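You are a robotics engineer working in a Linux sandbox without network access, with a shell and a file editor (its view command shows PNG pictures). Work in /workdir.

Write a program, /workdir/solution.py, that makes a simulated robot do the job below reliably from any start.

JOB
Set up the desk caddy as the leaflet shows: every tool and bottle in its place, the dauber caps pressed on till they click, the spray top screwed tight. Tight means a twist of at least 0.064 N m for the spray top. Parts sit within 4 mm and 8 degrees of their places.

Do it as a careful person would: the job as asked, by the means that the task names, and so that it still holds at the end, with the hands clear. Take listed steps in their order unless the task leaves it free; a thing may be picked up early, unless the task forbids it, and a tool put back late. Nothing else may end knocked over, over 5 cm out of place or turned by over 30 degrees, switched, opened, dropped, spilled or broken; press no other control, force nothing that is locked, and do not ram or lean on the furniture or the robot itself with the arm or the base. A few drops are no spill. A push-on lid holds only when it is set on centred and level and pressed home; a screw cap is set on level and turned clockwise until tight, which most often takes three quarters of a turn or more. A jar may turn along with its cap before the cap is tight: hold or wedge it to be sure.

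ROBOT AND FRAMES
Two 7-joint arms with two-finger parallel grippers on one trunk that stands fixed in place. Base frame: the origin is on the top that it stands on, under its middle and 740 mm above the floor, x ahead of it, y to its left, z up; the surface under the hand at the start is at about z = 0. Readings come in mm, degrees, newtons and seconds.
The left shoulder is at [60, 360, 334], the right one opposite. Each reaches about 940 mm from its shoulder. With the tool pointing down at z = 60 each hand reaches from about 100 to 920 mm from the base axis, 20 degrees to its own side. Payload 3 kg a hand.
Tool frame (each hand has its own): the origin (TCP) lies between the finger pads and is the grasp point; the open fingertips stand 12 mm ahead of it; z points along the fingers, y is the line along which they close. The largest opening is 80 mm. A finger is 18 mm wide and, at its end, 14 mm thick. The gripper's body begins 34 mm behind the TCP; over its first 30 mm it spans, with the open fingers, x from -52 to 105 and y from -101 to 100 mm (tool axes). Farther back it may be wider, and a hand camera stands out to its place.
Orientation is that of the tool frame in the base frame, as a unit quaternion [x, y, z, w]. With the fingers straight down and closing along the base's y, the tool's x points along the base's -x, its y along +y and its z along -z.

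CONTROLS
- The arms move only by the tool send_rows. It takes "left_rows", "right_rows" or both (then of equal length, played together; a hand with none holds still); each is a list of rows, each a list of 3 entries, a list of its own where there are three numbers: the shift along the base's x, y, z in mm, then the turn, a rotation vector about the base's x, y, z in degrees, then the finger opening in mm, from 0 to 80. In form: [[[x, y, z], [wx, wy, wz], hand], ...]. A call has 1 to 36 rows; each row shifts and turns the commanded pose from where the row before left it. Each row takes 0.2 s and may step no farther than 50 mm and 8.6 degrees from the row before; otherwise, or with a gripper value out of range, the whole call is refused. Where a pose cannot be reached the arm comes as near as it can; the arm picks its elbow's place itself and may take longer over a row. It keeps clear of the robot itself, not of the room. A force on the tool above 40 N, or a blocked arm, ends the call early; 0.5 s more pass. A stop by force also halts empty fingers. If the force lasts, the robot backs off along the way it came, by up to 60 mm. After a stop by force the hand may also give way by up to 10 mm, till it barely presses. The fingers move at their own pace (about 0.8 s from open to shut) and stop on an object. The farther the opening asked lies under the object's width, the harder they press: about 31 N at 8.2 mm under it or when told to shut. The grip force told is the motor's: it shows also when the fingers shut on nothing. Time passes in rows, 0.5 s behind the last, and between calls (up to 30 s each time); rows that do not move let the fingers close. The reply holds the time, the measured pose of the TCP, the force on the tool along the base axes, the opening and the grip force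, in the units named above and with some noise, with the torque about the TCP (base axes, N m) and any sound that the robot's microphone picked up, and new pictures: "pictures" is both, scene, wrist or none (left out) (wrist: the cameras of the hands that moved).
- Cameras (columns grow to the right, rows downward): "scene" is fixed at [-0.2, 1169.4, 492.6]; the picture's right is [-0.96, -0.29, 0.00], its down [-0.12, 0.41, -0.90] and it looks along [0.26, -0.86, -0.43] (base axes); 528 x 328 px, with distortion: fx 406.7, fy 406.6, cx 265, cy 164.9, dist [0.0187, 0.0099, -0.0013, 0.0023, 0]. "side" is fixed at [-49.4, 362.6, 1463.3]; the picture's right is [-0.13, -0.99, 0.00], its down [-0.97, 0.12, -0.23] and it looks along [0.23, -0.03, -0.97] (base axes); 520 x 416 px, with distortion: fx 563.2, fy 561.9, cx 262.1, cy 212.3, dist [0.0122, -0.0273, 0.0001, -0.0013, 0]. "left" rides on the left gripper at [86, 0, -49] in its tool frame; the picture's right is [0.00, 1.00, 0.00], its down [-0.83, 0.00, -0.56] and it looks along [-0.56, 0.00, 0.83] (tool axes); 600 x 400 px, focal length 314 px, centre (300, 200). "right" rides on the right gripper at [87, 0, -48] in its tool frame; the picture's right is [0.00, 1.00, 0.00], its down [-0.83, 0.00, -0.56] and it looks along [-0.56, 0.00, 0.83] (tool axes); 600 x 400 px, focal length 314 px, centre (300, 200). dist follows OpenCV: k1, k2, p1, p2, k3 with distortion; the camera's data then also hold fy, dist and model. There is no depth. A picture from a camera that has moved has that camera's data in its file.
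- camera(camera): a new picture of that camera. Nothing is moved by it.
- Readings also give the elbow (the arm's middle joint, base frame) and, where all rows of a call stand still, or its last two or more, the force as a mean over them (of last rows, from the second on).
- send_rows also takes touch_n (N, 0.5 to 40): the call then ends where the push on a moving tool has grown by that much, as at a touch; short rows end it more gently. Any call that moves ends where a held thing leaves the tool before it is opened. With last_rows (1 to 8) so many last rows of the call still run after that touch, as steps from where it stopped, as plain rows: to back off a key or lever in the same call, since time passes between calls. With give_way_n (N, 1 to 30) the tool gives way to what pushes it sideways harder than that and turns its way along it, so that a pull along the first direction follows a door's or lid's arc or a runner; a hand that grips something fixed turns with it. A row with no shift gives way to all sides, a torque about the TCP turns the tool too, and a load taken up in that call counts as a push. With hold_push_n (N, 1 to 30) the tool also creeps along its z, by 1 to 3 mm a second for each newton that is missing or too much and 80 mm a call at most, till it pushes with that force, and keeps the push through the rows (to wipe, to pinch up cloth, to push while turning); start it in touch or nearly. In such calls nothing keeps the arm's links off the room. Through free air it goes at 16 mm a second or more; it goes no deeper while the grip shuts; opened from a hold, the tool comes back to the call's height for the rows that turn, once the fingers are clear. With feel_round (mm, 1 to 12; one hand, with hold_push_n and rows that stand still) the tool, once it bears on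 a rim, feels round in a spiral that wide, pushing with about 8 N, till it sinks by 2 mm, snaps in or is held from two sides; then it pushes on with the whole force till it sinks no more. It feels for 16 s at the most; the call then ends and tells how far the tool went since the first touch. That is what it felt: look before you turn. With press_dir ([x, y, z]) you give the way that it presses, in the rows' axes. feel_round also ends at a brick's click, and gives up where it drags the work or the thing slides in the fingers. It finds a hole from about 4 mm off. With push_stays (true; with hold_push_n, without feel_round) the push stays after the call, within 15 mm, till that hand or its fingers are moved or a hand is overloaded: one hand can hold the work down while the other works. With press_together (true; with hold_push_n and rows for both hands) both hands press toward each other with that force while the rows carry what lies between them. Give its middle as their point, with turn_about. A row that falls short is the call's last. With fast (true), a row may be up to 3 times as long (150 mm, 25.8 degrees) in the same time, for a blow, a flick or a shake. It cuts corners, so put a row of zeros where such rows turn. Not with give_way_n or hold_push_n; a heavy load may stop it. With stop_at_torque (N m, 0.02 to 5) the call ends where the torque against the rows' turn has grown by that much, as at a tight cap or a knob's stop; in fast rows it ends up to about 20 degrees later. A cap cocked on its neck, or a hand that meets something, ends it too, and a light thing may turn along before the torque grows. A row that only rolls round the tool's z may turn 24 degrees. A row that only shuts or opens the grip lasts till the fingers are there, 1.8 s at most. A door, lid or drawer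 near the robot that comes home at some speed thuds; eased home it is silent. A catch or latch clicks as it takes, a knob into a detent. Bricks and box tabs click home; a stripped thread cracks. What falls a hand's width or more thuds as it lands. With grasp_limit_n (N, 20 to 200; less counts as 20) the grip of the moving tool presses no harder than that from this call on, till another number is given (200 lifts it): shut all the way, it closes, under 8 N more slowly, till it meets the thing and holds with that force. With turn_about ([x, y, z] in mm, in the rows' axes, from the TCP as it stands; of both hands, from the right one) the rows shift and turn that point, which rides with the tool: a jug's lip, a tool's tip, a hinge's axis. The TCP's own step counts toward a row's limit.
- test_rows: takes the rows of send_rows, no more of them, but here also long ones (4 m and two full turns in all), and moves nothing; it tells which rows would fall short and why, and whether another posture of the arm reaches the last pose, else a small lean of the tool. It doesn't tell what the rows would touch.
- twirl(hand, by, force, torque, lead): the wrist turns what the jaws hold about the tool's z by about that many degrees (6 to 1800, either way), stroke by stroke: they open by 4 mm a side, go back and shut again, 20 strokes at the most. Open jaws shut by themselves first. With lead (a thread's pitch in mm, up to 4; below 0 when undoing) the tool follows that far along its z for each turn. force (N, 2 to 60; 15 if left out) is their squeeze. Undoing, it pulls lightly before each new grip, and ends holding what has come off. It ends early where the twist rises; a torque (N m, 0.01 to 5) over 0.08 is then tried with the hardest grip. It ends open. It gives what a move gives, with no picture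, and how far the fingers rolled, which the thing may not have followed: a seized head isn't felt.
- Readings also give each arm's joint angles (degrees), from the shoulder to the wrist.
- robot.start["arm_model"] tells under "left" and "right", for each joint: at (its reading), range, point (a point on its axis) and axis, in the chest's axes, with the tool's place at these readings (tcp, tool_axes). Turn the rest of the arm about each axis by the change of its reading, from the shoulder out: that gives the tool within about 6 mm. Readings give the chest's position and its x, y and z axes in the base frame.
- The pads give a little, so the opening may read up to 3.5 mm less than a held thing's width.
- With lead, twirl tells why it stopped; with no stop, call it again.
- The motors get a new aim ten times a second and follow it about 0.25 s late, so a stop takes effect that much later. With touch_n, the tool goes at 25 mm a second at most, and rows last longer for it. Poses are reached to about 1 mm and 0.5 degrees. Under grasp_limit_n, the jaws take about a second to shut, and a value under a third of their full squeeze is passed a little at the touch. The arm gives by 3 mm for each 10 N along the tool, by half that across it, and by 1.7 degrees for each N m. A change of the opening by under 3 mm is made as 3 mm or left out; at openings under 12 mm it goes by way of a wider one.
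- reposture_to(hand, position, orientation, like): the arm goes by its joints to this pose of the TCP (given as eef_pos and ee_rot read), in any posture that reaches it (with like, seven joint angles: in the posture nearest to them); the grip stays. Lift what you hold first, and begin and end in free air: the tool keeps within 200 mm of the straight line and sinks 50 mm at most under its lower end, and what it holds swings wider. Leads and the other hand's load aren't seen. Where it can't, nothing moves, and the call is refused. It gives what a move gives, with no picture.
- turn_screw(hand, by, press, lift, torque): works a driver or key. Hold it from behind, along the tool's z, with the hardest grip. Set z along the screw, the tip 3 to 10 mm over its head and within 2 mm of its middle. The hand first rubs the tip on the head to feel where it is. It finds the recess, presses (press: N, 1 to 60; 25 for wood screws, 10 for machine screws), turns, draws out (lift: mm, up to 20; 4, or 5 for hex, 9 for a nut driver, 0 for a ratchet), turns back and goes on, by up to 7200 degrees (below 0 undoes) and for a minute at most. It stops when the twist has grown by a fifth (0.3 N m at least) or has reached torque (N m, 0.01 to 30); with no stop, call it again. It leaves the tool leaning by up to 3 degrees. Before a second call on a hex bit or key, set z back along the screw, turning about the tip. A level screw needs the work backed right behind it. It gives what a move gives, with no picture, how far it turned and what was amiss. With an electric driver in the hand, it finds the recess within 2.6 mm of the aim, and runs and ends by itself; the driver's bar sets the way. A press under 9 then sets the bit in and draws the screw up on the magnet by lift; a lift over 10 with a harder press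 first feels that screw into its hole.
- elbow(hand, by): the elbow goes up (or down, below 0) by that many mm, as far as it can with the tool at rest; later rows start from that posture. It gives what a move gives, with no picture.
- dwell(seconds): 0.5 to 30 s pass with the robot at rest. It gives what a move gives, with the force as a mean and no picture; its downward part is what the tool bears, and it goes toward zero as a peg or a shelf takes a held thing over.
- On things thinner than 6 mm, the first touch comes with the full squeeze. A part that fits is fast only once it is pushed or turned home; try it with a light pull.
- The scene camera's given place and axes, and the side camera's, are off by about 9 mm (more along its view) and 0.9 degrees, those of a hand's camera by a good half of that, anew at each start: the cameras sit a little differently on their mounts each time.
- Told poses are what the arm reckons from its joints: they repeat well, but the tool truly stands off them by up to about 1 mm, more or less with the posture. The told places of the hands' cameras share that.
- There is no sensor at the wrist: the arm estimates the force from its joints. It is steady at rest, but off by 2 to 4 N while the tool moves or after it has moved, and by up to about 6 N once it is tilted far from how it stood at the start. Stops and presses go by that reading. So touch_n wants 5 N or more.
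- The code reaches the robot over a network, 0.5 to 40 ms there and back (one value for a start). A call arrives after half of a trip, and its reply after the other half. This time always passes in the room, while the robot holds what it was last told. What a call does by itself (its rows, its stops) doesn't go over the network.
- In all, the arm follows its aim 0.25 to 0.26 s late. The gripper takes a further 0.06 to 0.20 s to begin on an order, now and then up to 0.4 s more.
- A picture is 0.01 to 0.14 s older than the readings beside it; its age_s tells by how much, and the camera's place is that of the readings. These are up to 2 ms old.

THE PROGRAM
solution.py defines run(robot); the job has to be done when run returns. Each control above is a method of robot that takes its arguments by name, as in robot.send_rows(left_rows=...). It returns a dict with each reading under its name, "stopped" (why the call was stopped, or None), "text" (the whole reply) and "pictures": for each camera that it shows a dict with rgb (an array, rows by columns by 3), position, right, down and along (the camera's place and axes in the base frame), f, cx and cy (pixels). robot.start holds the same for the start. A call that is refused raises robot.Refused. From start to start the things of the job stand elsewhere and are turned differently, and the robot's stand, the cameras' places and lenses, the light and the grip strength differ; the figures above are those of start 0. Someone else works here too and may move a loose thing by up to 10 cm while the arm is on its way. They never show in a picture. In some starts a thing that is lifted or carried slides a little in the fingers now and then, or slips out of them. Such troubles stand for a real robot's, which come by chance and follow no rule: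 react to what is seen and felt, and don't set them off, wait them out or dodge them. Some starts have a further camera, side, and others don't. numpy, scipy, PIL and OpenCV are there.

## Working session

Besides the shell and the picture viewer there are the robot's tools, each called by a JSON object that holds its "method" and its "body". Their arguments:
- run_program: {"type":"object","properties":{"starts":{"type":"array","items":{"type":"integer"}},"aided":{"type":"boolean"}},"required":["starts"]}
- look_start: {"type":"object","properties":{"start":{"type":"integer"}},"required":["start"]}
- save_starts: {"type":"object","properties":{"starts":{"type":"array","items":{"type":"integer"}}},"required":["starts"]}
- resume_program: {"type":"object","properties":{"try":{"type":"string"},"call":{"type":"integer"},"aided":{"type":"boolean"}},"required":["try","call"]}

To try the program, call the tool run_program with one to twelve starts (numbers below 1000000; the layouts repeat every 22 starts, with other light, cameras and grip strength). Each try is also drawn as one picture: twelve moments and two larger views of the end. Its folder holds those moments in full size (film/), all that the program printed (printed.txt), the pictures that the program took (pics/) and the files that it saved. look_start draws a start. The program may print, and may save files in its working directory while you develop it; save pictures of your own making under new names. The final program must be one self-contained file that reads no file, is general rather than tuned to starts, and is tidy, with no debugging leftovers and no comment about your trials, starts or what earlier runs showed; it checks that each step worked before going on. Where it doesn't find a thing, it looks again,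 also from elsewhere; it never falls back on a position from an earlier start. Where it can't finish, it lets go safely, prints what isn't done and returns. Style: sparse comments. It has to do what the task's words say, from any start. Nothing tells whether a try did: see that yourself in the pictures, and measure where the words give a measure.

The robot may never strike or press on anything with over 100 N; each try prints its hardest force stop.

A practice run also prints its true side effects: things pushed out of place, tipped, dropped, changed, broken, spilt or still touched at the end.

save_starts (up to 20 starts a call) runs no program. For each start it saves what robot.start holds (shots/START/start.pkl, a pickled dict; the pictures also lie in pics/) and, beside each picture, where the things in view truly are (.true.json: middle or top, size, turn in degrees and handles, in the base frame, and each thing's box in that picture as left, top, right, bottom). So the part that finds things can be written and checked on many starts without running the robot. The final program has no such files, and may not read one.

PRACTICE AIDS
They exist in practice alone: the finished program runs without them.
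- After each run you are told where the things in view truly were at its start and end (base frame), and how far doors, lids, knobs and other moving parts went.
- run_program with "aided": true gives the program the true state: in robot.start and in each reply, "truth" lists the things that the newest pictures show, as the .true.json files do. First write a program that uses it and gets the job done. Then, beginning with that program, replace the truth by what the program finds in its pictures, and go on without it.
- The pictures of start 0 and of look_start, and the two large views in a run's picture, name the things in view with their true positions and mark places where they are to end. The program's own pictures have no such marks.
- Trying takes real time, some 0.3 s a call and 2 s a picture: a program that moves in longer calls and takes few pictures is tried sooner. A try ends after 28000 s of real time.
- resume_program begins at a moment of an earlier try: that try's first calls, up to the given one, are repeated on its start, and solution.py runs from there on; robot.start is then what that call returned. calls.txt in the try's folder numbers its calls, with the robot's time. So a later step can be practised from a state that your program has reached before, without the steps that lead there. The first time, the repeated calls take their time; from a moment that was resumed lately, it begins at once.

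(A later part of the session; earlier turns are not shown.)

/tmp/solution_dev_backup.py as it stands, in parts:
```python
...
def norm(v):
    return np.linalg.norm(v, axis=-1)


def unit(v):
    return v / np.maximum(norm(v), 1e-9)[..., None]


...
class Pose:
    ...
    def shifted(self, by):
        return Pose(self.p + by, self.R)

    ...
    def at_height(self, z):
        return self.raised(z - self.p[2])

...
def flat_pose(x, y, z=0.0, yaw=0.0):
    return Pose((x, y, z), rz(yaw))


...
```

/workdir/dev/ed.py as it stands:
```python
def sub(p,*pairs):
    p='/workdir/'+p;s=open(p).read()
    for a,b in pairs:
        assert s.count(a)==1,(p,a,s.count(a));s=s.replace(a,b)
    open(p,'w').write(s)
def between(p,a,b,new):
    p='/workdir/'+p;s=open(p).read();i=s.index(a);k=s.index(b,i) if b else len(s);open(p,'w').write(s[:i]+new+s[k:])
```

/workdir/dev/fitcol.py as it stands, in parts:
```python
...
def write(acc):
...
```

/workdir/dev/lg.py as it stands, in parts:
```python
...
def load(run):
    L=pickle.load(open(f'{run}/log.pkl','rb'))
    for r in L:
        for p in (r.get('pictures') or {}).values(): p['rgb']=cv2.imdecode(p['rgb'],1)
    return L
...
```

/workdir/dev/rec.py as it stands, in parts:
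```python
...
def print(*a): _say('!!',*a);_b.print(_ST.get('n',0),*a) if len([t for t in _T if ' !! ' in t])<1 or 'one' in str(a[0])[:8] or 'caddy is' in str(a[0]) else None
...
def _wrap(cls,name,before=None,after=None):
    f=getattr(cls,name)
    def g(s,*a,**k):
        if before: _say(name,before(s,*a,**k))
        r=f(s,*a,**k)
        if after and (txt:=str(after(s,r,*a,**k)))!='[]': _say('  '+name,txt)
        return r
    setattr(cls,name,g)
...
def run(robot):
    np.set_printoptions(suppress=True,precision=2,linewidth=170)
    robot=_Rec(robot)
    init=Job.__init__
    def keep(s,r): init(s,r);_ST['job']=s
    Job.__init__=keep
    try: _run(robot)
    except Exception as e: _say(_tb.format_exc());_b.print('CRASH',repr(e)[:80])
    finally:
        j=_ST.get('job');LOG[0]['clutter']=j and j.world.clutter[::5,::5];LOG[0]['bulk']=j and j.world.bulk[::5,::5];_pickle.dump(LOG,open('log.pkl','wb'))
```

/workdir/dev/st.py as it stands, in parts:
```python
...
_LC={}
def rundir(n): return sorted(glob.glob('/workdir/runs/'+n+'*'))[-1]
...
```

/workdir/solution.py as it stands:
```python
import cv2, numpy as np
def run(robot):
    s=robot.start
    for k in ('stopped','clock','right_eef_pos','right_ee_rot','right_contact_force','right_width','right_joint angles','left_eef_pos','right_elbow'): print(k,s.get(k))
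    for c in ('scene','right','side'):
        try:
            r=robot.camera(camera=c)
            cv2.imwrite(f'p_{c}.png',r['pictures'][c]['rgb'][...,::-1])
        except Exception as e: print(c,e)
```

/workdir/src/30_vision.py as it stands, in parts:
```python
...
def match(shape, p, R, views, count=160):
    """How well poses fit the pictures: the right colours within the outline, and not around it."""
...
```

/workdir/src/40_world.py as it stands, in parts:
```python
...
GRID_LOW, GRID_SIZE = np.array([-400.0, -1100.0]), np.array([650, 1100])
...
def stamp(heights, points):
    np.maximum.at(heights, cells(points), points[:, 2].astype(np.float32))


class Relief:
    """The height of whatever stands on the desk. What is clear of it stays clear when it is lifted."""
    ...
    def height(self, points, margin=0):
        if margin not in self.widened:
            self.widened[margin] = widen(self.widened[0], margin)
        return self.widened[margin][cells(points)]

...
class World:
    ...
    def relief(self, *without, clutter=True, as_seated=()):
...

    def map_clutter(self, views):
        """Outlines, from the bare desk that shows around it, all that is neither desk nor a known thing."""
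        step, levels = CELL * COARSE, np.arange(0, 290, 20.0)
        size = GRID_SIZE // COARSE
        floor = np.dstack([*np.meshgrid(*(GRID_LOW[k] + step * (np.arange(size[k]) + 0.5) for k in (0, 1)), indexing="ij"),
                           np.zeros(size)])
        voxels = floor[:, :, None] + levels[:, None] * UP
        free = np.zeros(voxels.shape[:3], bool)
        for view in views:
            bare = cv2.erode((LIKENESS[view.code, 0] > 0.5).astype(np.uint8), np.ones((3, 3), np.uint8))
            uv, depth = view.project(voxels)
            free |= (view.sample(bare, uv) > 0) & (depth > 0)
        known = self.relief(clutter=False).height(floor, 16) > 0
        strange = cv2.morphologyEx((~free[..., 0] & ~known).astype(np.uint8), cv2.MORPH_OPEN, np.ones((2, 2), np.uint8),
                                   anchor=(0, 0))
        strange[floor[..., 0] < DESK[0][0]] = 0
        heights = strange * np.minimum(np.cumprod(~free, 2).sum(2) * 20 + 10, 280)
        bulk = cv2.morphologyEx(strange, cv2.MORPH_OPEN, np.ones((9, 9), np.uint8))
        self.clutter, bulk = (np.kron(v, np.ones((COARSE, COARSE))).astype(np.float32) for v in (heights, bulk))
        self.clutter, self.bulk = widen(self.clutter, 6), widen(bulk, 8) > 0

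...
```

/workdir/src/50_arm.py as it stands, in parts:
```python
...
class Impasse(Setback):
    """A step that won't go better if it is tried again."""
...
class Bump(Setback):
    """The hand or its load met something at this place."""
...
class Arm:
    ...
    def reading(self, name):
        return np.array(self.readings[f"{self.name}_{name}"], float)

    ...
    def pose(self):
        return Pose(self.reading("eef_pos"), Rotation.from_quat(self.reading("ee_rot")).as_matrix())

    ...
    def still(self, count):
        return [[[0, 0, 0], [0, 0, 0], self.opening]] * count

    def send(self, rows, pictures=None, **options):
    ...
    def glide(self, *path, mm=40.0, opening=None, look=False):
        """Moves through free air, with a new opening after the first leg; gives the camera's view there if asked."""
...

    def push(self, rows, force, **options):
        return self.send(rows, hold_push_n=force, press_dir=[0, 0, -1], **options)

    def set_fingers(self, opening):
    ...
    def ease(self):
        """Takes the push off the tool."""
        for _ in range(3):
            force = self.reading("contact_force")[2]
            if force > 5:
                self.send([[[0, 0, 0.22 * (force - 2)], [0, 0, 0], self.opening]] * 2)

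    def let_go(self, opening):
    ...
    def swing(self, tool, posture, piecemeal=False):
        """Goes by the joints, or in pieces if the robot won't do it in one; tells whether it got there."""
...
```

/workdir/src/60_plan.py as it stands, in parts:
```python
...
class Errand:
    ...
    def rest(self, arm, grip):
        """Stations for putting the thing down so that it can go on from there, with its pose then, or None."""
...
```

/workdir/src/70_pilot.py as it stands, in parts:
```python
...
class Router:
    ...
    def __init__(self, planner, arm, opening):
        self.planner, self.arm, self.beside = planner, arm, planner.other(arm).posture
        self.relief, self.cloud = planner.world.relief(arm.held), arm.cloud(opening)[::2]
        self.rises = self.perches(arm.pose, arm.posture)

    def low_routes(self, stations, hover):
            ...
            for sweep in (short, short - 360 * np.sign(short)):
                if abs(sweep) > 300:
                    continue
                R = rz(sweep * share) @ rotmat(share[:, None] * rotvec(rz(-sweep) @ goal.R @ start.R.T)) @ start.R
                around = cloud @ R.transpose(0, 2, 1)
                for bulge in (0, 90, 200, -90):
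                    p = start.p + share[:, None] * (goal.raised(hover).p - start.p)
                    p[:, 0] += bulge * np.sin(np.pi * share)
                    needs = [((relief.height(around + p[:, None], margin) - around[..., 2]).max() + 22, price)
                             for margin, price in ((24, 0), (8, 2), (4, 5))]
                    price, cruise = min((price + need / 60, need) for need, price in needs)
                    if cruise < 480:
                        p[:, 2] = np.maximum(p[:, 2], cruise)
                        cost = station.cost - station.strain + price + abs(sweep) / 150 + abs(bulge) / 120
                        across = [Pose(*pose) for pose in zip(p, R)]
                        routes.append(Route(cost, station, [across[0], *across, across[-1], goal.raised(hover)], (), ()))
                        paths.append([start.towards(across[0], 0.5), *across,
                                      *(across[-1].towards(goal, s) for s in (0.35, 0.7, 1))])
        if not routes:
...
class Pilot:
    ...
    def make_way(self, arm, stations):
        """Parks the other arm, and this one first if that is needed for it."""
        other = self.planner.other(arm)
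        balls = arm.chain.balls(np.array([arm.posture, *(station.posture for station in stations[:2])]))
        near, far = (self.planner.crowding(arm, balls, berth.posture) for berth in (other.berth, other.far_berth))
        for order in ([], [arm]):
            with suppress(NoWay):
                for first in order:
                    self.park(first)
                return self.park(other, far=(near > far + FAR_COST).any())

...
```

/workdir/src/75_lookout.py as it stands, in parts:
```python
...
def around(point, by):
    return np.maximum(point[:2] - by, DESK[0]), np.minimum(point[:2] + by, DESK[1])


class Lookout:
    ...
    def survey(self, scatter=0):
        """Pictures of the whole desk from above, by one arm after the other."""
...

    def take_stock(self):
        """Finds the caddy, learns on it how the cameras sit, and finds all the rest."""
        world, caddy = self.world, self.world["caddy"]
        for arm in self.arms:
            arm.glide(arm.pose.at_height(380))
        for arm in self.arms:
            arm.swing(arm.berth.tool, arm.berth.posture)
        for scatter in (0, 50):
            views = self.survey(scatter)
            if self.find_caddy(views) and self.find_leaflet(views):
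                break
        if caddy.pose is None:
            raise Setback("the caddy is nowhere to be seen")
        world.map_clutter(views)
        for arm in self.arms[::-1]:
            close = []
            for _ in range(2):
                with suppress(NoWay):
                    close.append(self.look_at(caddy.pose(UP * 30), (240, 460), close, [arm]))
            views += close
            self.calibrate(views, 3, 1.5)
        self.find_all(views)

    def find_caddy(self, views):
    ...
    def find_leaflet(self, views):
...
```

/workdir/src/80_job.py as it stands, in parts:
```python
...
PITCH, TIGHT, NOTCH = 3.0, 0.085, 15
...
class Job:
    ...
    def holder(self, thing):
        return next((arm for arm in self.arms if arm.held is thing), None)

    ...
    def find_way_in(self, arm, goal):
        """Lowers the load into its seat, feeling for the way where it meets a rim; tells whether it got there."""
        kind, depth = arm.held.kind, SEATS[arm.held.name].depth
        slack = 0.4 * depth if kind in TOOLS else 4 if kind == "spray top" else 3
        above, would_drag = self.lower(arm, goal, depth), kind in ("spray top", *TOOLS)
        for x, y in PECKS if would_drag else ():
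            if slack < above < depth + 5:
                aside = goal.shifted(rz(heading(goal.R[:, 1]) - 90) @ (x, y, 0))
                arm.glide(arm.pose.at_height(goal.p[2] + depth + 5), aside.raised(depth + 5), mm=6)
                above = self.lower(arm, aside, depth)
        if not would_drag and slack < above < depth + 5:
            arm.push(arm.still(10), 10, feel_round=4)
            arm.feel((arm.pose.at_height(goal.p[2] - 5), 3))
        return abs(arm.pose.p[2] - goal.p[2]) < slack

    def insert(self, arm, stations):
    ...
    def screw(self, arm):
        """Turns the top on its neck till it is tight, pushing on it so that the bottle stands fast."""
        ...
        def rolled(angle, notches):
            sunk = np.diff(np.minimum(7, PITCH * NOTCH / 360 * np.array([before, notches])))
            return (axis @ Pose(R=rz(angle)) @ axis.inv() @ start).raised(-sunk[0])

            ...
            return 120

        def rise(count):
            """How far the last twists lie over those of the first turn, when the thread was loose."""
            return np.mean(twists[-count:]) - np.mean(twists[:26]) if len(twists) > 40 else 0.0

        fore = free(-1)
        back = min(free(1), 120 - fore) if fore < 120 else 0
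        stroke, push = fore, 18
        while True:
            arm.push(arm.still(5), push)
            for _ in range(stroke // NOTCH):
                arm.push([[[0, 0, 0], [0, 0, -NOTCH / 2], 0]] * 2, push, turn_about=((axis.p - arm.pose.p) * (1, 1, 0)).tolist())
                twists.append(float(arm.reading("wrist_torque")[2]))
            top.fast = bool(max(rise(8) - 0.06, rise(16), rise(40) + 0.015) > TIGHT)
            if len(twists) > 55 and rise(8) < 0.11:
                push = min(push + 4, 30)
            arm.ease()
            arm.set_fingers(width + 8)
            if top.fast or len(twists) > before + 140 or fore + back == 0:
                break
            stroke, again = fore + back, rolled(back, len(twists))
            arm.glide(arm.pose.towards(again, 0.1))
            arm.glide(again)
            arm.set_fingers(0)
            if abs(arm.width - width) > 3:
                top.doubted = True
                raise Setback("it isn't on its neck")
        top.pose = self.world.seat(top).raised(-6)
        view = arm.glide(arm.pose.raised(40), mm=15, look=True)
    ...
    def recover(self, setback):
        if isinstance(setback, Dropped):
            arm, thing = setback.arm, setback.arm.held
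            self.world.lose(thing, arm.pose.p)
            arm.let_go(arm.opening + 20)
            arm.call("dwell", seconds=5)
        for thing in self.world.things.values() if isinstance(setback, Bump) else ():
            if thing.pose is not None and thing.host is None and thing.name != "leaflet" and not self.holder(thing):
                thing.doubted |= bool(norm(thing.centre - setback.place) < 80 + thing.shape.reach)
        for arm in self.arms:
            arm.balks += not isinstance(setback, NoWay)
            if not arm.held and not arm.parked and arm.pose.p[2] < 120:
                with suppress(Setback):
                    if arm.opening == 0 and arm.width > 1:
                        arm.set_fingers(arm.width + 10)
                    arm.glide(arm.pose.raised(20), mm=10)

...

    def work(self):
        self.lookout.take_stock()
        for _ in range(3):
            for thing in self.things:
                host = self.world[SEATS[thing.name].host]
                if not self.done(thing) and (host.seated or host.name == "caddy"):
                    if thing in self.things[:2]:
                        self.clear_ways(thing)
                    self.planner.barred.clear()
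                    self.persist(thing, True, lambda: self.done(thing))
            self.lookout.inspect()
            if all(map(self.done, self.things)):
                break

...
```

```bash
cd /workdir; sed -n 1,81p src/40_world.py; cat dev/hooks.py | cut -c1-260; cat dev/build.py; grep -l "cup: it won't go in" runs/0[3-4]*/trace.txt
```

```text
# ---------------------------------------------------------------- world

CELL, COARSE = 2.0, 5
GRID_LOW, GRID_SIZE = np.array([-400.0, -1100.0]), np.array([650, 1100])
DESK = np.array([-40.0, -850.0]), np.array([720.0, 900.0])


def cells(points):
    return tuple(np.moveaxis(np.clip((points[..., :2] - GRID_LOW) / CELL, 0, GRID_SIZE - 1).astype(int), -1, 0))


def widen(heights, mm):
    n = int(round(mm / CELL))
    square = int(round(0.41 * n))
    heights = cv2.dilate(heights, np.ones((2 * square + 1,) * 2, np.uint8))
    return cv2.dilate(heights, cv2.getStructuringElement(cv2.MORPH_CROSS, (3, 3)), iterations=n - square)


def stamp(heights, points):
    np.maximum.at(heights, cells(points), points[:, 2].astype(np.float32))


class Relief:
    """The height of whatever stands on the desk. What is clear of it stays clear when it is lifted."""

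    def __init__(self, heights):
        self.widened = {0: heights}

    def height(self, points, margin=0):
        if margin not in self.widened:
            self.widened[margin] = widen(self.widened[0], margin)
        return self.widened[margin][cells(points)]

    def hides(self, points, eye):
        path = points[:, None] + unit(eye - points)[:, None] * np.arange(3, 200, 2.5)[:, None]
        nearer = norm(path - points[:, None]) < norm(eye - points)[:, None]
        return (nearer & (path[..., 2] < self.height(path) - 1.5)).any(1)


def by_handle(pose, views, relief):
    """The cup's pose, turned to where its handle shows."""
    views = [view.without(pose(SHAPES["cup"].parts[0].corners.reshape(-1, 3)), edge=1) for view in views]
    yaws, points = np.arange(0, 360, 3.0), pose(HANDLE.skin[0])
    shown = max(np.mean((view.codes(view.project(points)[0]) != BLIND) & ~relief.hides(points, view.pose.p))
                for view in views)
    score = match(HANDLE, np.tile(pose.p, (len(yaws), 1)), pose.R @ rz(yaws), views)
    best = score.argmax() if score.max() > max(score[0] + 0.1, 0.2 if shown > 0.4 else 0.45) else 0
    return pose @ flat_pose(0, 0, 0, yaws[best])


def by_mouth(pose, view):
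    """A standing cap's pose, turned over if need be: from near by, its hollow shows darker than its rim."""
    upright = pose if pose.tilt() < 90 else pose @ CAP_OVER
    eye, shades = upright.inv()(view.pose.p) - CAP_OVER.p, []
    for radii in ((2, 4, 6, 8, 10, 11, 12), (14.7,)):
        rings = np.vstack([radius * rz(np.arange(0, 360, 10.0))[:, :, 0] for radius in radii])
        uv = view.project(upright(rings + CAP_OVER.p))[0]
        shades.append(view.sample(view.rgb.mean(2), uv)[view.codes(uv) != BLIND])
    if upright.tilt() > 20 or not 0.35 * norm(eye) < eye[2] or norm(eye) > 200 or min(map(len, shades)) < 24:
        return pose
    return upright @ CAP_OVER if np.percentile(shades[0], 12) < 0.84 * np.percentile(shades[1], 70) else upright


class Thing:
    def __init__(self, name):
        self.name, self.kind = name, "cap" if name in CAPS else name
        self.shape = SHAPES[self.kind]
        self.pose = self.host = self.last_place = None
        self.last_axis = UP
        self.fast = self.doubted = False
        self.twists = []

    @property
    def centre(self):
        return self.pose(self.shape.centre)

    @property
    def seated(self):
        return self.host is not None and self.name in SEATS and self.host.name == SEATS[self.name].host


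_wrap(Job,'take',lambda s,t,p:f'{t.name} {p.arm.name} {_gd(p.grip.pose)} c{p.cost:.1f} at {_pd(t.pose)}')
_wrap(Job,'insert',lambda s,a,st:f'{a.held.name} {a.name} {_gd(a.hold.inv())} c{st[0].cost:.1f}')
_wrap(Job,'hand_over',lambda s,a,g,st:f'{a.held.name} {a.name} {_gd(a.hold.inv())} -> {_gd(g.pose)}')
_wrap(Job,'put_down',lambda s,a,st,p:f'{a.held.name} {a.name} {_pd(p)}')
_wrap(Job,'shove',lambda s,t,a,st,sh:f'{t.name} {a.name} {sh.round()}')
_wrap(Job,'abandon',lambda s,a:a.held.name)
_wrap(Job,'press',lambda s,c:c.name)
_wrap(Job,'set_aside',lambda s,c:c.name)
_wrap(Job,'screw',lambda s,a:'',lambda s,r,a:(s.world['spray top'].fast,np.round([np.mean(s.world['spray top'].twists[k:k+8]) for k in range(0,len(s.world['spray top'].twists),8)],2)))
_wrap(Job,'aim',None,lambda s,r,a:f'{(r[0].p-a.pose.p).round(1)} {rotvec(r[0].R@a.pose.R.T).round(1)} {r[1]}')
_wrap(Lookout,'seek',lambda s,t,*a:t.name,lambda s,r,t,*a:_pd(t.pose))
_wrap(Lookout,'inspect',lambda s:'')
_wrap(Lookout,'calibrate',None,lambda s,r,*a:str([np.r_[x.camera.error.p,rotvec(x.camera.error.R)].round(1).tolist() for x in s.arms])+_pd(s.world['caddy'].pose))
_wrap(World,'find',None,lambda s,r,t,*a,**k:f'{t.name} {_pd(r[0])} {r[1]:.2f}')
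_sight=Lookout.sight
def _sight2(s,t,v,*a):
    p0=t.pose;pose,sure=s.world.settle(t,t.pose,v,s.world.relief(t,clutter=False))
    _say('  sight',t.name,(pose(t.shape.centre)-p0(t.shape.centre)).round(1),'%.1f'%twist(pose.R@p0.R.T),'%.2f'%sure);return _sight(s,t,v,*a)
Lookout.sight=_sight2
_ch=Lookout.check_hold
def _ch2(s,a,v,*x,**k):
    h0,t0=a.taken[0],a.taken;r=_ch(s,a,v,*x,**k);t=a.held;rel=s.world.relief(t,clutter=False)
    _say('  hold',(a.taken[1].R.T@(a.hold.p-h0.p)).round(1),rotvec(a.hold.R@h0.R.T).round(1),'like %.2f'%s.world.likeness(t,t.pose,v,rel)[0],'own' if v[0].camera is a.camera else 'wit%d'%len(v),'w',a.width,'SLID'*(a.taken is not t0),'suspect %s'%(a.taken[1].R.
Lookout.check_hold=_ch2
_wrap(Arm,'feel',None,lambda s,r,*l,**k:f'{r} left {(s.pose.p-l[-1][0].p).round(1)} F{s.reading("contact_force").round()}')
_wrap(Arm,'push',None,lambda s,r,*l,**k:f'{s.pose.p.round(1)} Fz{s.reading("contact_force")[2]:.0f} Tz{s.reading("wrist_torque")[2]} {(r["stopped"] or "")[:150]}')
_wrap(Pilot,'travel',None,lambda s,r,a,*l,**k:f'{a.name} {a.pose.p.round()} c{r.cost:.1f} q{a.posture.round().astype(int).tolist()}')
_wrap(Lookout,'audit',None,lambda s,r,v:[t.name for t in s.world.things.values() if t.doubted])
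"""build.py final | dev [extra files...]"""
import sys,glob
mode=sys.argv[1];extra=sys.argv[2:]
parts=[open(p).read() for p in sorted(glob.glob('/workdir/src/*.py'))+extra]
if mode!='final': parts.append(open('/workdir/dev/rec.py').read().replace('HOOKS',open('/workdir/dev/hooks.py').read()))
open('/workdir/solution.py','w').write('\n\n'.join(p.strip('\n')+'\n' for p in parts))
runs/038_start335/trace.txt
runs/040_start354/trace.txt
```

```bash
cd /workdir; cat > /tmp/e1.py <<'EOF'
import sys; sys.path.insert(0,'dev')
from ed import *
sub('src/50_arm.py',
('''    def push(self, rows, force, **options):
        return self.send(rows, hold_push_n=force, press_dir=[0, 0, -1], **options)
''','''    @property
    def push(self):
        return self.reading("contact_force")[2]

    def bear(self, force, turn=0.0, **options):
        """Turns about the vertical, and sinks or rises by what brings its push nearer to this force."""
        sink = np.clip(0.15 * (force - self.push), -3, 2)
        if self.send([[[0, 0, -sink / 2], [0, 0, turn / 2], self.opening]] * 2, **options)["stopped"]:
            raise Bump(self)
'''),
('''            force = self.reading("contact_force")[2]
            if force > 5:
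                self.send([[[0, 0, 0.22 * (force - 2)], [0, 0, 0], self.opening]] * 2)
''','''            if self.push > 5:
                self.send([[[0, 0, 0.22 * (self.push - 2)], [0, 0, 0], self.opening]] * 2)
'''))
sub('src/80_job.py',
('''            arm.push(arm.still(10), 10, feel_round=4)
''','''            arm.send(arm.still(10), hold_push_n=10, press_dir=[0, 0, -1], feel_round=4)
'''),
('''        for _ in range(2):
            if "snap" not in arm.heard:
                arm.push(arm.still(12), 30)
''','''        for _ in range(14):
            if "snap" not in arm.heard:
                arm.bear(32)
'''),
('''        stroke, push = fore, 18
        while True:
            arm.push(arm.still(5), push)
            for _ in range(stroke // NOTCH):
                arm.push([[[0, 0, 0], [0, 0, -NOTCH / 2], 0]] * 2, push, turn_about=((axis.p - arm.pose.p) * (1, 1, 0)).tolist())
''','''        first, push = 0, 19
        while True:
            for _ in range(7):
                if arm.push < push - 4:
                    arm.bear(push + 4)
            for angle in range(first, -fore, -NOTCH):
                arm.bear(push, -NOTCH, turn_about=((axis.p - rolled(angle, 0).p) * (1, 1, 0)).tolist())
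'''),
('push = min(push + 4, 30)','push = min(push + 3, 28)'),
('stroke, again = fore + back, rolled(back, len(twists))','first, again = back, rolled(back, len(twists))'),
('''        for thing in self.world.things.values() if isinstance(setback, Bump) else ():
            if thing.pose is not None and thing.host is None and thing.name != "leaflet" and not self.holder(thing):
                thing.doubted |= bool(norm(thing.centre - setback.place) < 80 + thing.shape.reach)
''','''        for thing in self.world.things.values() if isinstance(setback, Bump) else ():
            if thing.pose is not None and thing.host is None and thing.name != "leaflet" and not self.holder(thing):
                thing.doubted |= thing.name == "caddy" or bool(norm(thing.centre - setback.place) < 80 + thing.shape.reach)
'''),
('''        self.lookout.take_stock()
        for _ in range(3):
''','''        self.get_bearings()
        for _ in range(3):
'''),
('''    def work(self):
''','''    def get_bearings(self):
        for scatter in (0, 40, 60):
            try:
                return self.lookout.take_stock(scatter)
            except Setback as setback:
                print(f"Looking round: {setback}")
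        raise Impasse("the desk can't be made out")

    def work(self):
'''))
between('src/75_lookout.py','    def take_stock(self):','        if caddy.pose is None:','''    def take_stock(self, scatter):
        """Finds the caddy, learns on it how the cameras sit, and finds all the rest."""
        world, caddy = self.world, self.world["caddy"]
        for arm in self.arms:
            out = (arm.pose.p - arm.chain.shoulder) * (1, 1, 0)
            arm.glide(arm.pose.shifted(min(0, 450 - norm(out)) * unit(out)).at_height(380))
        for arm in self.arms:
            arm.swing(arm.berth.tool, arm.berth.posture)
        for more in (0, 50):
            views = self.survey(min(scatter + more, 60))
            if self.find_caddy(views) and self.find_leaflet(views):
                break
''')
sub('src/70_pilot.py',
('''        self.rises = self.perches''','''        self.low = self.relief.below(200)
        self.rises = self.perches'''),
('''                    needs = [((relief.height(around + p[:, None], margin) - around[..., 2]).max() + 22, price)
                             for margin, price in ((24, 0), (8, 2), (4, 5))]
''','''                    swept = around + p[:, None]
                    small = self.low.height(swept, 24)
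                    needs = [((np.maximum(relief.height(swept, margin), small) - around[..., 2]).max() + 22, price)
                             for margin, price in ((24, 0), (8, 2), (4, 5))]
'''))
sub('src/40_world.py',
('''    def hides(self, points, eye):''','''    def below(self, height):
        """The relief of only what is lower than this."""
        return Relief(self.widened[0] * (self.widened[0] < height))

    def hides(self, points, eye):'''))
sub('dev/hooks.py',
('''_wrap(Arm,'push',None,lambda s,r,*l,**k:f'{s.pose.p.round(1)} Fz{s.reading("contact_force")[2]:.0f} Tz{s.reading("wrist_torque")[2]} {(r["stopped"] or "")[:150]}')''',
'''_wrap(Arm,'bear',None,lambda s,r,*l,**k:f'{s.pose.p.round(1)} F{s.reading("contact_force").round()} Tz{s.reading("wrist_torque")[2]}')'''))
EOF
python /tmp/e1.py; cat dev/ed.py; grep -n "def take_stock" -A16 src/75_lookout.py; grep -n '"keep-out"\|"pedestal"\|"mast"\|"leaflet"' src/20_shapes.py | cut -c1-220
```

```text
def sub(p,*pairs):
    p='/workdir/'+p;s=open(p).read()
    for a,b in pairs:
        assert s.count(a)==1,(p,a,s.count(a));s=s.replace(a,b)
    open(p,'w').write(s)
def between(p,a,b,new):
    p='/workdir/'+p;s=open(p).read();i=s.index(a);k=s.index(b,i) if b else len(s);open(p,'w').write(s[:i]+new+s[k:])
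57:    def take_stock(self, scatter):
58-        """Finds the caddy, learns on it how the cameras sit, and finds all the rest."""
59-        world, caddy = self.world, self.world["caddy"]
60-        for arm in self.arms:
61-            out = (arm.pose.p - arm.chain.shoulder) * (1, 1, 0)
62-            arm.glide(arm.pose.shifted(min(0, 450 - norm(out)) * unit(out)).at_height(380))
63-        for arm in self.arms:
64-            arm.swing(arm.berth.tool, arm.berth.posture)
65-        for more in (0, 50):
66-            views = self.survey(min(scatter + more, 60))
67-            if self.find_caddy(views) and self.find_leaflet(views):
68-                break
69-        if caddy.pose is None:
70-            raise Setback("the caddy is nowhere to be seen")
71-        world.map_clutter(views)
72-        for arm in self.arms[::-1]:
73-            close = []
192:    "leaflet": Shape(Part([(210, 0, "any"), (210, 300, "any")], 1), rests=(-30,), order=1, yaws=(-135, -45)),
193:    "pedestal": Shape(Part([(72, 0, "white"), (70, 100, "white"), (60, 145, "white"), (62, 400, "white")]),
195:    "keep-out": Shape(Part([(95, 0, "any"), (95, 135, "any"), (78, 165, "any")])),
196:    "mast": Shape(Part([(50, 0, "black"), (50, 50, "black"), (40, 50, "black"), (40, 90, "black")]),
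```

```bash
cd /workdir; cat > /tmp/e2.py <<'EOF'
import sys; sys.path.insert(0,'dev')
from ed import *
sub('src/40_world.py',
('''    def below(self, height):
        """The relief of only what is lower than this."""
        return Relief(self.widened[0] * (self.widened[0] < height))

''',''),
('''    def map_clutter(self, views):''','''    def kit_relief(self, without):
        """The relief of just the things that go into the caddy."""
        heights = np.zeros(GRID_SIZE, np.float32)
        for name in SEATS:
            if self[name].pose is not None and self[name] is not without:
                stamp(heights, self[name].pose(self[name].shape.points))
        return Relief(heights)

    def map_clutter(self, views):'''))
sub('src/70_pilot.py',
('self.low = self.relief.below(200)','self.kit = planner.world.kit_relief(arm.held)'),
('''                    small = self.low.height(swept, 24)
''','''                    kit = self.kit.height(swept, 24)
'''),('margin), small)','margin), kit)'))
sub('src/75_lookout.py',
('''            arm.glide(arm.pose.shifted(min(0, 450 - norm(out)) * unit(out)).at_height(380))
''','''            with suppress(NoWay):
                arm.glide(arm.pose.shifted(min(0, 450 - norm(out)) * unit(out)).at_height(380))
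'''))
EOF
python /tmp/e2.py
cat > dev/exp_screw.py <<'EOF'
def run(robot):
    job=Job(robot);w=job.world
    arm=min(job.arms,key=lambda a:a.pose.p[2]);arm.opening=0.0
    top=w['spray top'];top.pose=Pose(arm.pose.p-(0,0,18));arm.held,arm.hold=top,arm.pose.inv()@top.pose
    w.clutter[:]=0;w['caddy'].pose=flat_pose(600,600,0,0);w['spritz bottle'].pose=Pose(arm.pose.p*(1,1,0)+(0,0,6));w['spritz bottle'].host=w['caddy']
    print(arm.name,arm.pose.p,arm.width)
    try: job.screw(arm)
    except Setback as e: print(e)
EOF
python dev/build.py dev dev/exp_screw.py; sed -n 519,521p runs/040_start354/calls.txt; python - <<'EOF'
import re
s=open('/workdir/dev/rec.py').read()
s=s.replace("_pickle.dump(LOG,open('log.pkl','wb'))","_dump()")
s=s.replace("HOOKS","""def _dump():
    b=_pickle.dumps(LOG)
    for k in range(0,len(b),30000000): open('log%d.part'%(k//30000000),'wb').write(b[k:k+30000000])
HOOKS""")
open('/workdir/dev/rec.py','w').write(s)
EOF
grep -n "log.pkl" dev/*.py | cut -c1-200; python dev/build.py dev dev/exp_screw.py; du -sh runs; df -h /workdir | tail -1
```

```text
519 1121.8 s send_rows
520 1122.9 s send_rows
521 1123.0 s test_rows
dev/base0.py:44:        pickle.dump(s.log,open('log.pkl','wb'))
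dev/cal0.py:5:L=pickle.load(open('runs/006_start2/log.pkl','rb'))
dev/kin0.py:23:    L=pickle.load(open(f'runs/{run}/log.pkl','rb'));prev=L[0]
dev/lg.py:6:    L=pickle.load(open(f'{run}/log.pkl','rb'))
dev/st.py:8:    if n not in _LC: _LC[n]=pickle.load(open(rundir(n)+'/log.pkl','rb'))
dev/t_block.py:5:for d in sorted(glob.glob('/workdir/runs/03[4-9]*/log.pkl')+glob.glob('/workdir/runs/04*/log.pkl')):
925M	runs
/dev/vda        252G  2.6G   79G   4% /
```

```bash
cd /workdir; python - <<'EOF'
import sys; sys.path.insert(0,'dev')
from ed import *
sub('dev/st.py',("    if n not in _LC: _LC[n]=pickle.load(open(rundir(n)+'/log.pkl','rb'))","""    if n not in _LC:
        import glob as _g
        _LC[n]=pickle.loads(b''.join(open(p,'rb').read() for p in sorted(_g.glob(rundir(n)+'/log*.part'))+_g.glob(rundir(n)+'/log.pkl')))"""))
EOF
cat dev/st.py | cut -c1-220; cat dev/sb.py | cut -c1-200
```

```text
from v import *
class _R:
    class Refused(Exception): pass
    def test_rows(s,**k): return {'text':''}
_LC={}
def rundir(n): return sorted(glob.glob('/workdir/runs/'+n+'*'))[-1]
def logof(n):
    if n not in _LC:
        import glob as _g
        _LC[n]=pickle.loads(b''.join(open(p,'rb').read() for p in sorted(_g.glob(rundir(n)+'/log*.part'))+_g.glob(rundir(n)+'/log.pkl')))
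    return _LC[n]
def state(n,i,after=False):
    """job with readings after call i and the world as before it (or before the next call)"""
    L=logof(n);r=_R();r.start=L[0];j=Job(r);rd=j.arms[0].readings
    for x in L[:i+1]: rd.update({k:v for k,v in x.items() if k!='pictures'})
    w=L[min(i+after,len(L)-1)]['world'];W=j.world;W.wall=w['wall'];P=lambda a:a and Pose(*a)
    for name,(p,h,f) in w['things'].items(): W[name].pose,W[name].host,W[name].fast=P(p),h and W[h],f
    W.clutter=np.kron(L[0]['clutter'],np.ones((5,5),np.float32));W.bulk=np.kron(L[0]['bulk'],np.ones((5,5)))>0
    for a in j.arms:
        e,t,h,hold,tk,a.opening=w['arms'][a.name];a.camera.error,a.camera.tables=P(e),(list(t) if isinstance(t,list) else [np.array(L[40]['world']['arms'][a.name][1])]*6)
        a.held,a.hold,a.taken=h and W[h],P(hold),tk and tuple(map(P,tk))
        if a.held: a.held.pose=a.pose@a.hold
    j.arm=j.view=None
    for a in j.arms:
        p=(L[i].get('pictures') or {}).get(a.name)
        if p: j.arm,j.view=a,a.view({'pictures':{a.name:{**p,'rgb':cv2.imdecode(p['rgb'],1)}}})
    j.rec=L[i];return j
def picidx(n): return [i for i,r in enumerate(logof(n)) if i and set(r.get('pictures') or ())&set(HANDS)]
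def views_of(n,lo,hi):
    out=[]
    for i in picidx(n):
        if lo<=i<=hi:
            j=state(n,i,True);out.append(j.view.without(*j.lookout.backdrop(j.arm),edge=1))
    return out
"""sb.py prefix : setbacks of each try, each with the step before it"""
import sys,glob,re
for run in sorted(glob.glob('/workdir/runs/'+sys.argv[1]+'*')):
    out=[];step='';n=0;last=None
    for l in open(run+'/trace.txt'):
        m=re.match(r'(\d+) t(\d+) (.*)',l)
        if not m:
            if 'Error' in l and 'dev cap' not in l: out.append(l.strip()[:100])
            continue
        t=re.sub(r'\s+',' ',m[3]);last=m
        if m[3].startswith('!!'):
            key=t[3:70]
            if out and out[-1].endswith(key) or (out and out[-1].rstrip('+').endswith(key)): out[-1]+='+'
            else: out.append(f'{m[1]} {key}')
        elif 'odd' in t and 'snap' not in t: out.append(f'{m[1]} {t[:90]}')
        elif re.match('shove|set_aside|abandon',m[3]): out.append(f'{m[1]} {t[:40]}')
    from collections import Counter
    key=lambda o:re.sub(r'\[.*','',o.split(' ',1)[-1]).rstrip('+');C=Counter(map(key,out));S=set();out=[o+(f' (x{C[key(o)]})' if C[key(o)]>1 else '') for o in out if not(key(o) in S or S.add(key(o)))]
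    print(run[-3:],f'L{int(run.split("start")[1])%22} t{last[2]}:',' | '.join(out))
```

{"method": "resume_program", "body": {"try": "040_start354", "call": 520}}

```text
start 354: the program ran to its end; ended at 1253 s after 125 calls; force stops 0; side effects: none; picture: runs/042_start354/film.png
truly, at the start (base frame, mm): desk caddy middle [308.0, 130.0, 15.0], turned -90.0 degrees; spotted cup middle [477.0, 229.0, 39.0], turned -61.0 degrees; dome brush middle [98.0, -18.0, 28.0], turned -123.0 degrees; caddy divider middle [458.0, 20.0, 44.0], turned -82.0 degrees; pocket ruler middle [293.0, 466.0, 16.0], turned 155.0 degrees; paper creaser middle [377.0, 438.0, 17.0], turned 155.0 degrees; black dauber middle [217.0, -104.0, 39.0], turned -46.0 degrees; teal dauber middle [452.0, -178.0, 39.0], turned -15.0 degrees; pink dauber middle [158.0, -239.0, 39.0], turned 130.0 degrees; spritz bottle middle [52.0, -155.0, 40.0], turned 114.0 degrees; mini mister middle [449.0, -84.0, 41.0], turned 50.0 degrees; stamp scrubber middle [595.0, -186.0, 31.0], turned 40.0 degrees; mop brush middle [249.0, 479.0, 20.0], turned 155.0 degrees; glue pen middle [340.0, 460.0, 20.0], turned 155.0 degrees; detail brush middle [414.0, 411.0, 19.0], turned 155.0 degrees; dauber cap middle [393.0, -126.0, 10.0], turned -35.0 degrees
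truly, at the end (base frame, mm): desk caddy middle [287.0, 110.0, 15.0], turned -84.0 degrees; spotted cup middle [477.0, 229.0, 39.0], turned -61.0 degrees; dome brush middle [98.0, -18.0, 28.0], turned -123.0 degrees; caddy divider middle [284.0, 130.0, 46.0], turned 6.0 degrees; pocket ruler middle [293.0, 466.0, 16.0], turned 155.0 degrees; paper creaser middle [377.0, 438.0, 17.0], turned 155.0 degrees; black dauber middle [330.0, 98.0, 45.0], turned 64.0 degrees; teal dauber middle [335.0, 48.0, 45.0], turned -7.0 degrees; pink dauber middle [341.0, -1.0, 45.0], turned 2.0 degrees; spritz bottle middle [249.0, 90.0, 46.0], turned 7.0 degrees; mini mister middle [255.0, 40.0, 47.0], turned 55.0 degrees; stamp scrubber middle [260.0, -10.0, 37.0], turned 46.0 degrees; mop brush middle [249.0, 479.0, 20.0], turned 155.0 degrees; glue pen middle [340.0, 460.0, 20.0], turned 155.0 degrees; detail brush middle [414.0, 411.0, 19.0], turned 155.0 degrees; dauber cap middle [335.0, 48.0, 80.0], turned -25.0 degrees
```

```bash
cd /workdir; cat runs/042_start354/printed.txt | head -5; python - <<'EOF'
import re
L=open('/workdir/runs/042_start354/trace.txt').read().splitlines()
out=[]
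for l in L:
    m=re.match(r'(\d+) t\d+\s+bear \[\s*(\S+)\s+(\S+)\s+(\S+)\s*\] F\[\s*(\S+)\s+(\S+)\s+(\S+)\s*\] Tz(\S+)',l)
    if m: out.append((int(m[1]),*map(float,m.groups()[1:])))
    else: print(l[:200])
prev=None;s=''
for o in out:
    if prev and o[0]!=prev+1: print(s);s=''
    if not s: s='%d (%.1f %.1f %.1f) '%o[:4]
    s+='%d/%.2f '%(o[6],o[7]);prev=o[0]
print(s,out[-1])
EOF
```

```text
0 t0 !! left [248.7  90.2  97.3] 21.9
0 t0 screw 
125 t1253   sight spray top [-2.2 -0.9  0. ] -0.0 0.24
125 t1253   screw (True, array([-0.2 , -0.15, -0.1 , -0.14, -0.16, -0.1 , -0.06,  0.02]))
9 (249.1 89.5 97.2) 12/-0.21 23/-0.12 15/-0.22 14/-0.14 22/-0.31 16/-0.14 19/-0.14 12/-0.27 18/-0.27 14/-0.08 
24 (248.5 89.3 96.7) 12/-0.03 21/0.03 16/-0.18 22/-0.23 17/-0.03 14/-0.18 14/-0.11 17/-0.04 17/-0.28 20/-0.18 
39 (249.7 89.5 95.1) 13/-0.20 24/-0.09 14/-0.04 21/-0.11 26/-0.18 12/0.00 12/-0.24 19/-0.12 15/-0.01 15/-0.06 
54 (248.8 89.5 94.5) 14/-0.08 22/-0.08 19/-0.12 22/-0.07 12/-0.09 18/-0.18 13/-0.11 23/0.02 17/-0.26 15/-0.34 
69 (248.8 89.8 92.5) 17/-0.14 13/-0.17 24/-0.18 14/-0.10 13/-0.24 24/-0.22 16/-0.08 20/-0.09 12/-0.17 
83 (248.9 89.3 93.3) 14/-0.18 20/-0.16 24/-0.11 15/0.00 26/-0.18 15/-0.07 13/-0.01 21/-0.17 20/-0.19 12/-0.05 
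98 (248.5 89.8 91.4) 14/-0.26 19/-0.26 21/0.00 23/-0.05 13/-0.09 15/-0.22 28/-0.02 8/-0.25 29/0.13 8/-0.02 
113 (248.9 90.2 90.0) 13/-0.18 25/-0.15 27/0.30 22/-0.06 32/0.09 15/-0.02 18/-0.02 24/0.06 28/0.04 5/-0.20  (122, 249.7, 88.6, 89.5, 2.0, -2.0, 5.0, -0.2)
```

```bash
cd /workdir; python - <<'EOF'
import sys; sys.path.insert(0,'dev')
from ed import *
sub('src/50_arm.py',('np.clip(0.15 * (force - self.push), -3, 2)','np.clip(0.08 * (force - self.push), -2, 1.5)'))
EOF
for r in runs/0[2-4]*_start*; do [ -f $r/trace.txt ] && grep -H "slipped out" $r/trace.txt | sed -E 's/runs\/([0-9]+)_start([0-9]+)\/trace.txt:([0-9]+) t[0-9]+ !! (.*): it slipped.*/\2 \3 \4/'; done | awk '{k=$1; $1=""; a[k]=a[k] ";" $0} END{for(k in a) print k, a[k]}' | sort -n; ls -d runs/03[3-9]*_start* runs/040_start* | wc -l
```

```text
49 ; 1097 ruler
59 ; 92 black dauber
64 ; 86 black dauber
276 ; 141 pink dauber; 253 pink dauber
277 ; 566 ruler
283 ; 116 teal dauber
290 ; 79 dome brush; 700 mop brush
299 ; 99 black dauber; 203 third cap
300 ; 247 spritz bottle; 394 mister
301 ; 271 spray top
305 ; 326 spray top
324 ; 196 second cap; 245 second cap
333 ; 289 scrubber
335 ; 410 cup
354 ; 117 black dauber; 347 spray top
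358 ; 500 cup
374 ; 780 ruler
375 ; 174 teal dauber
64
```

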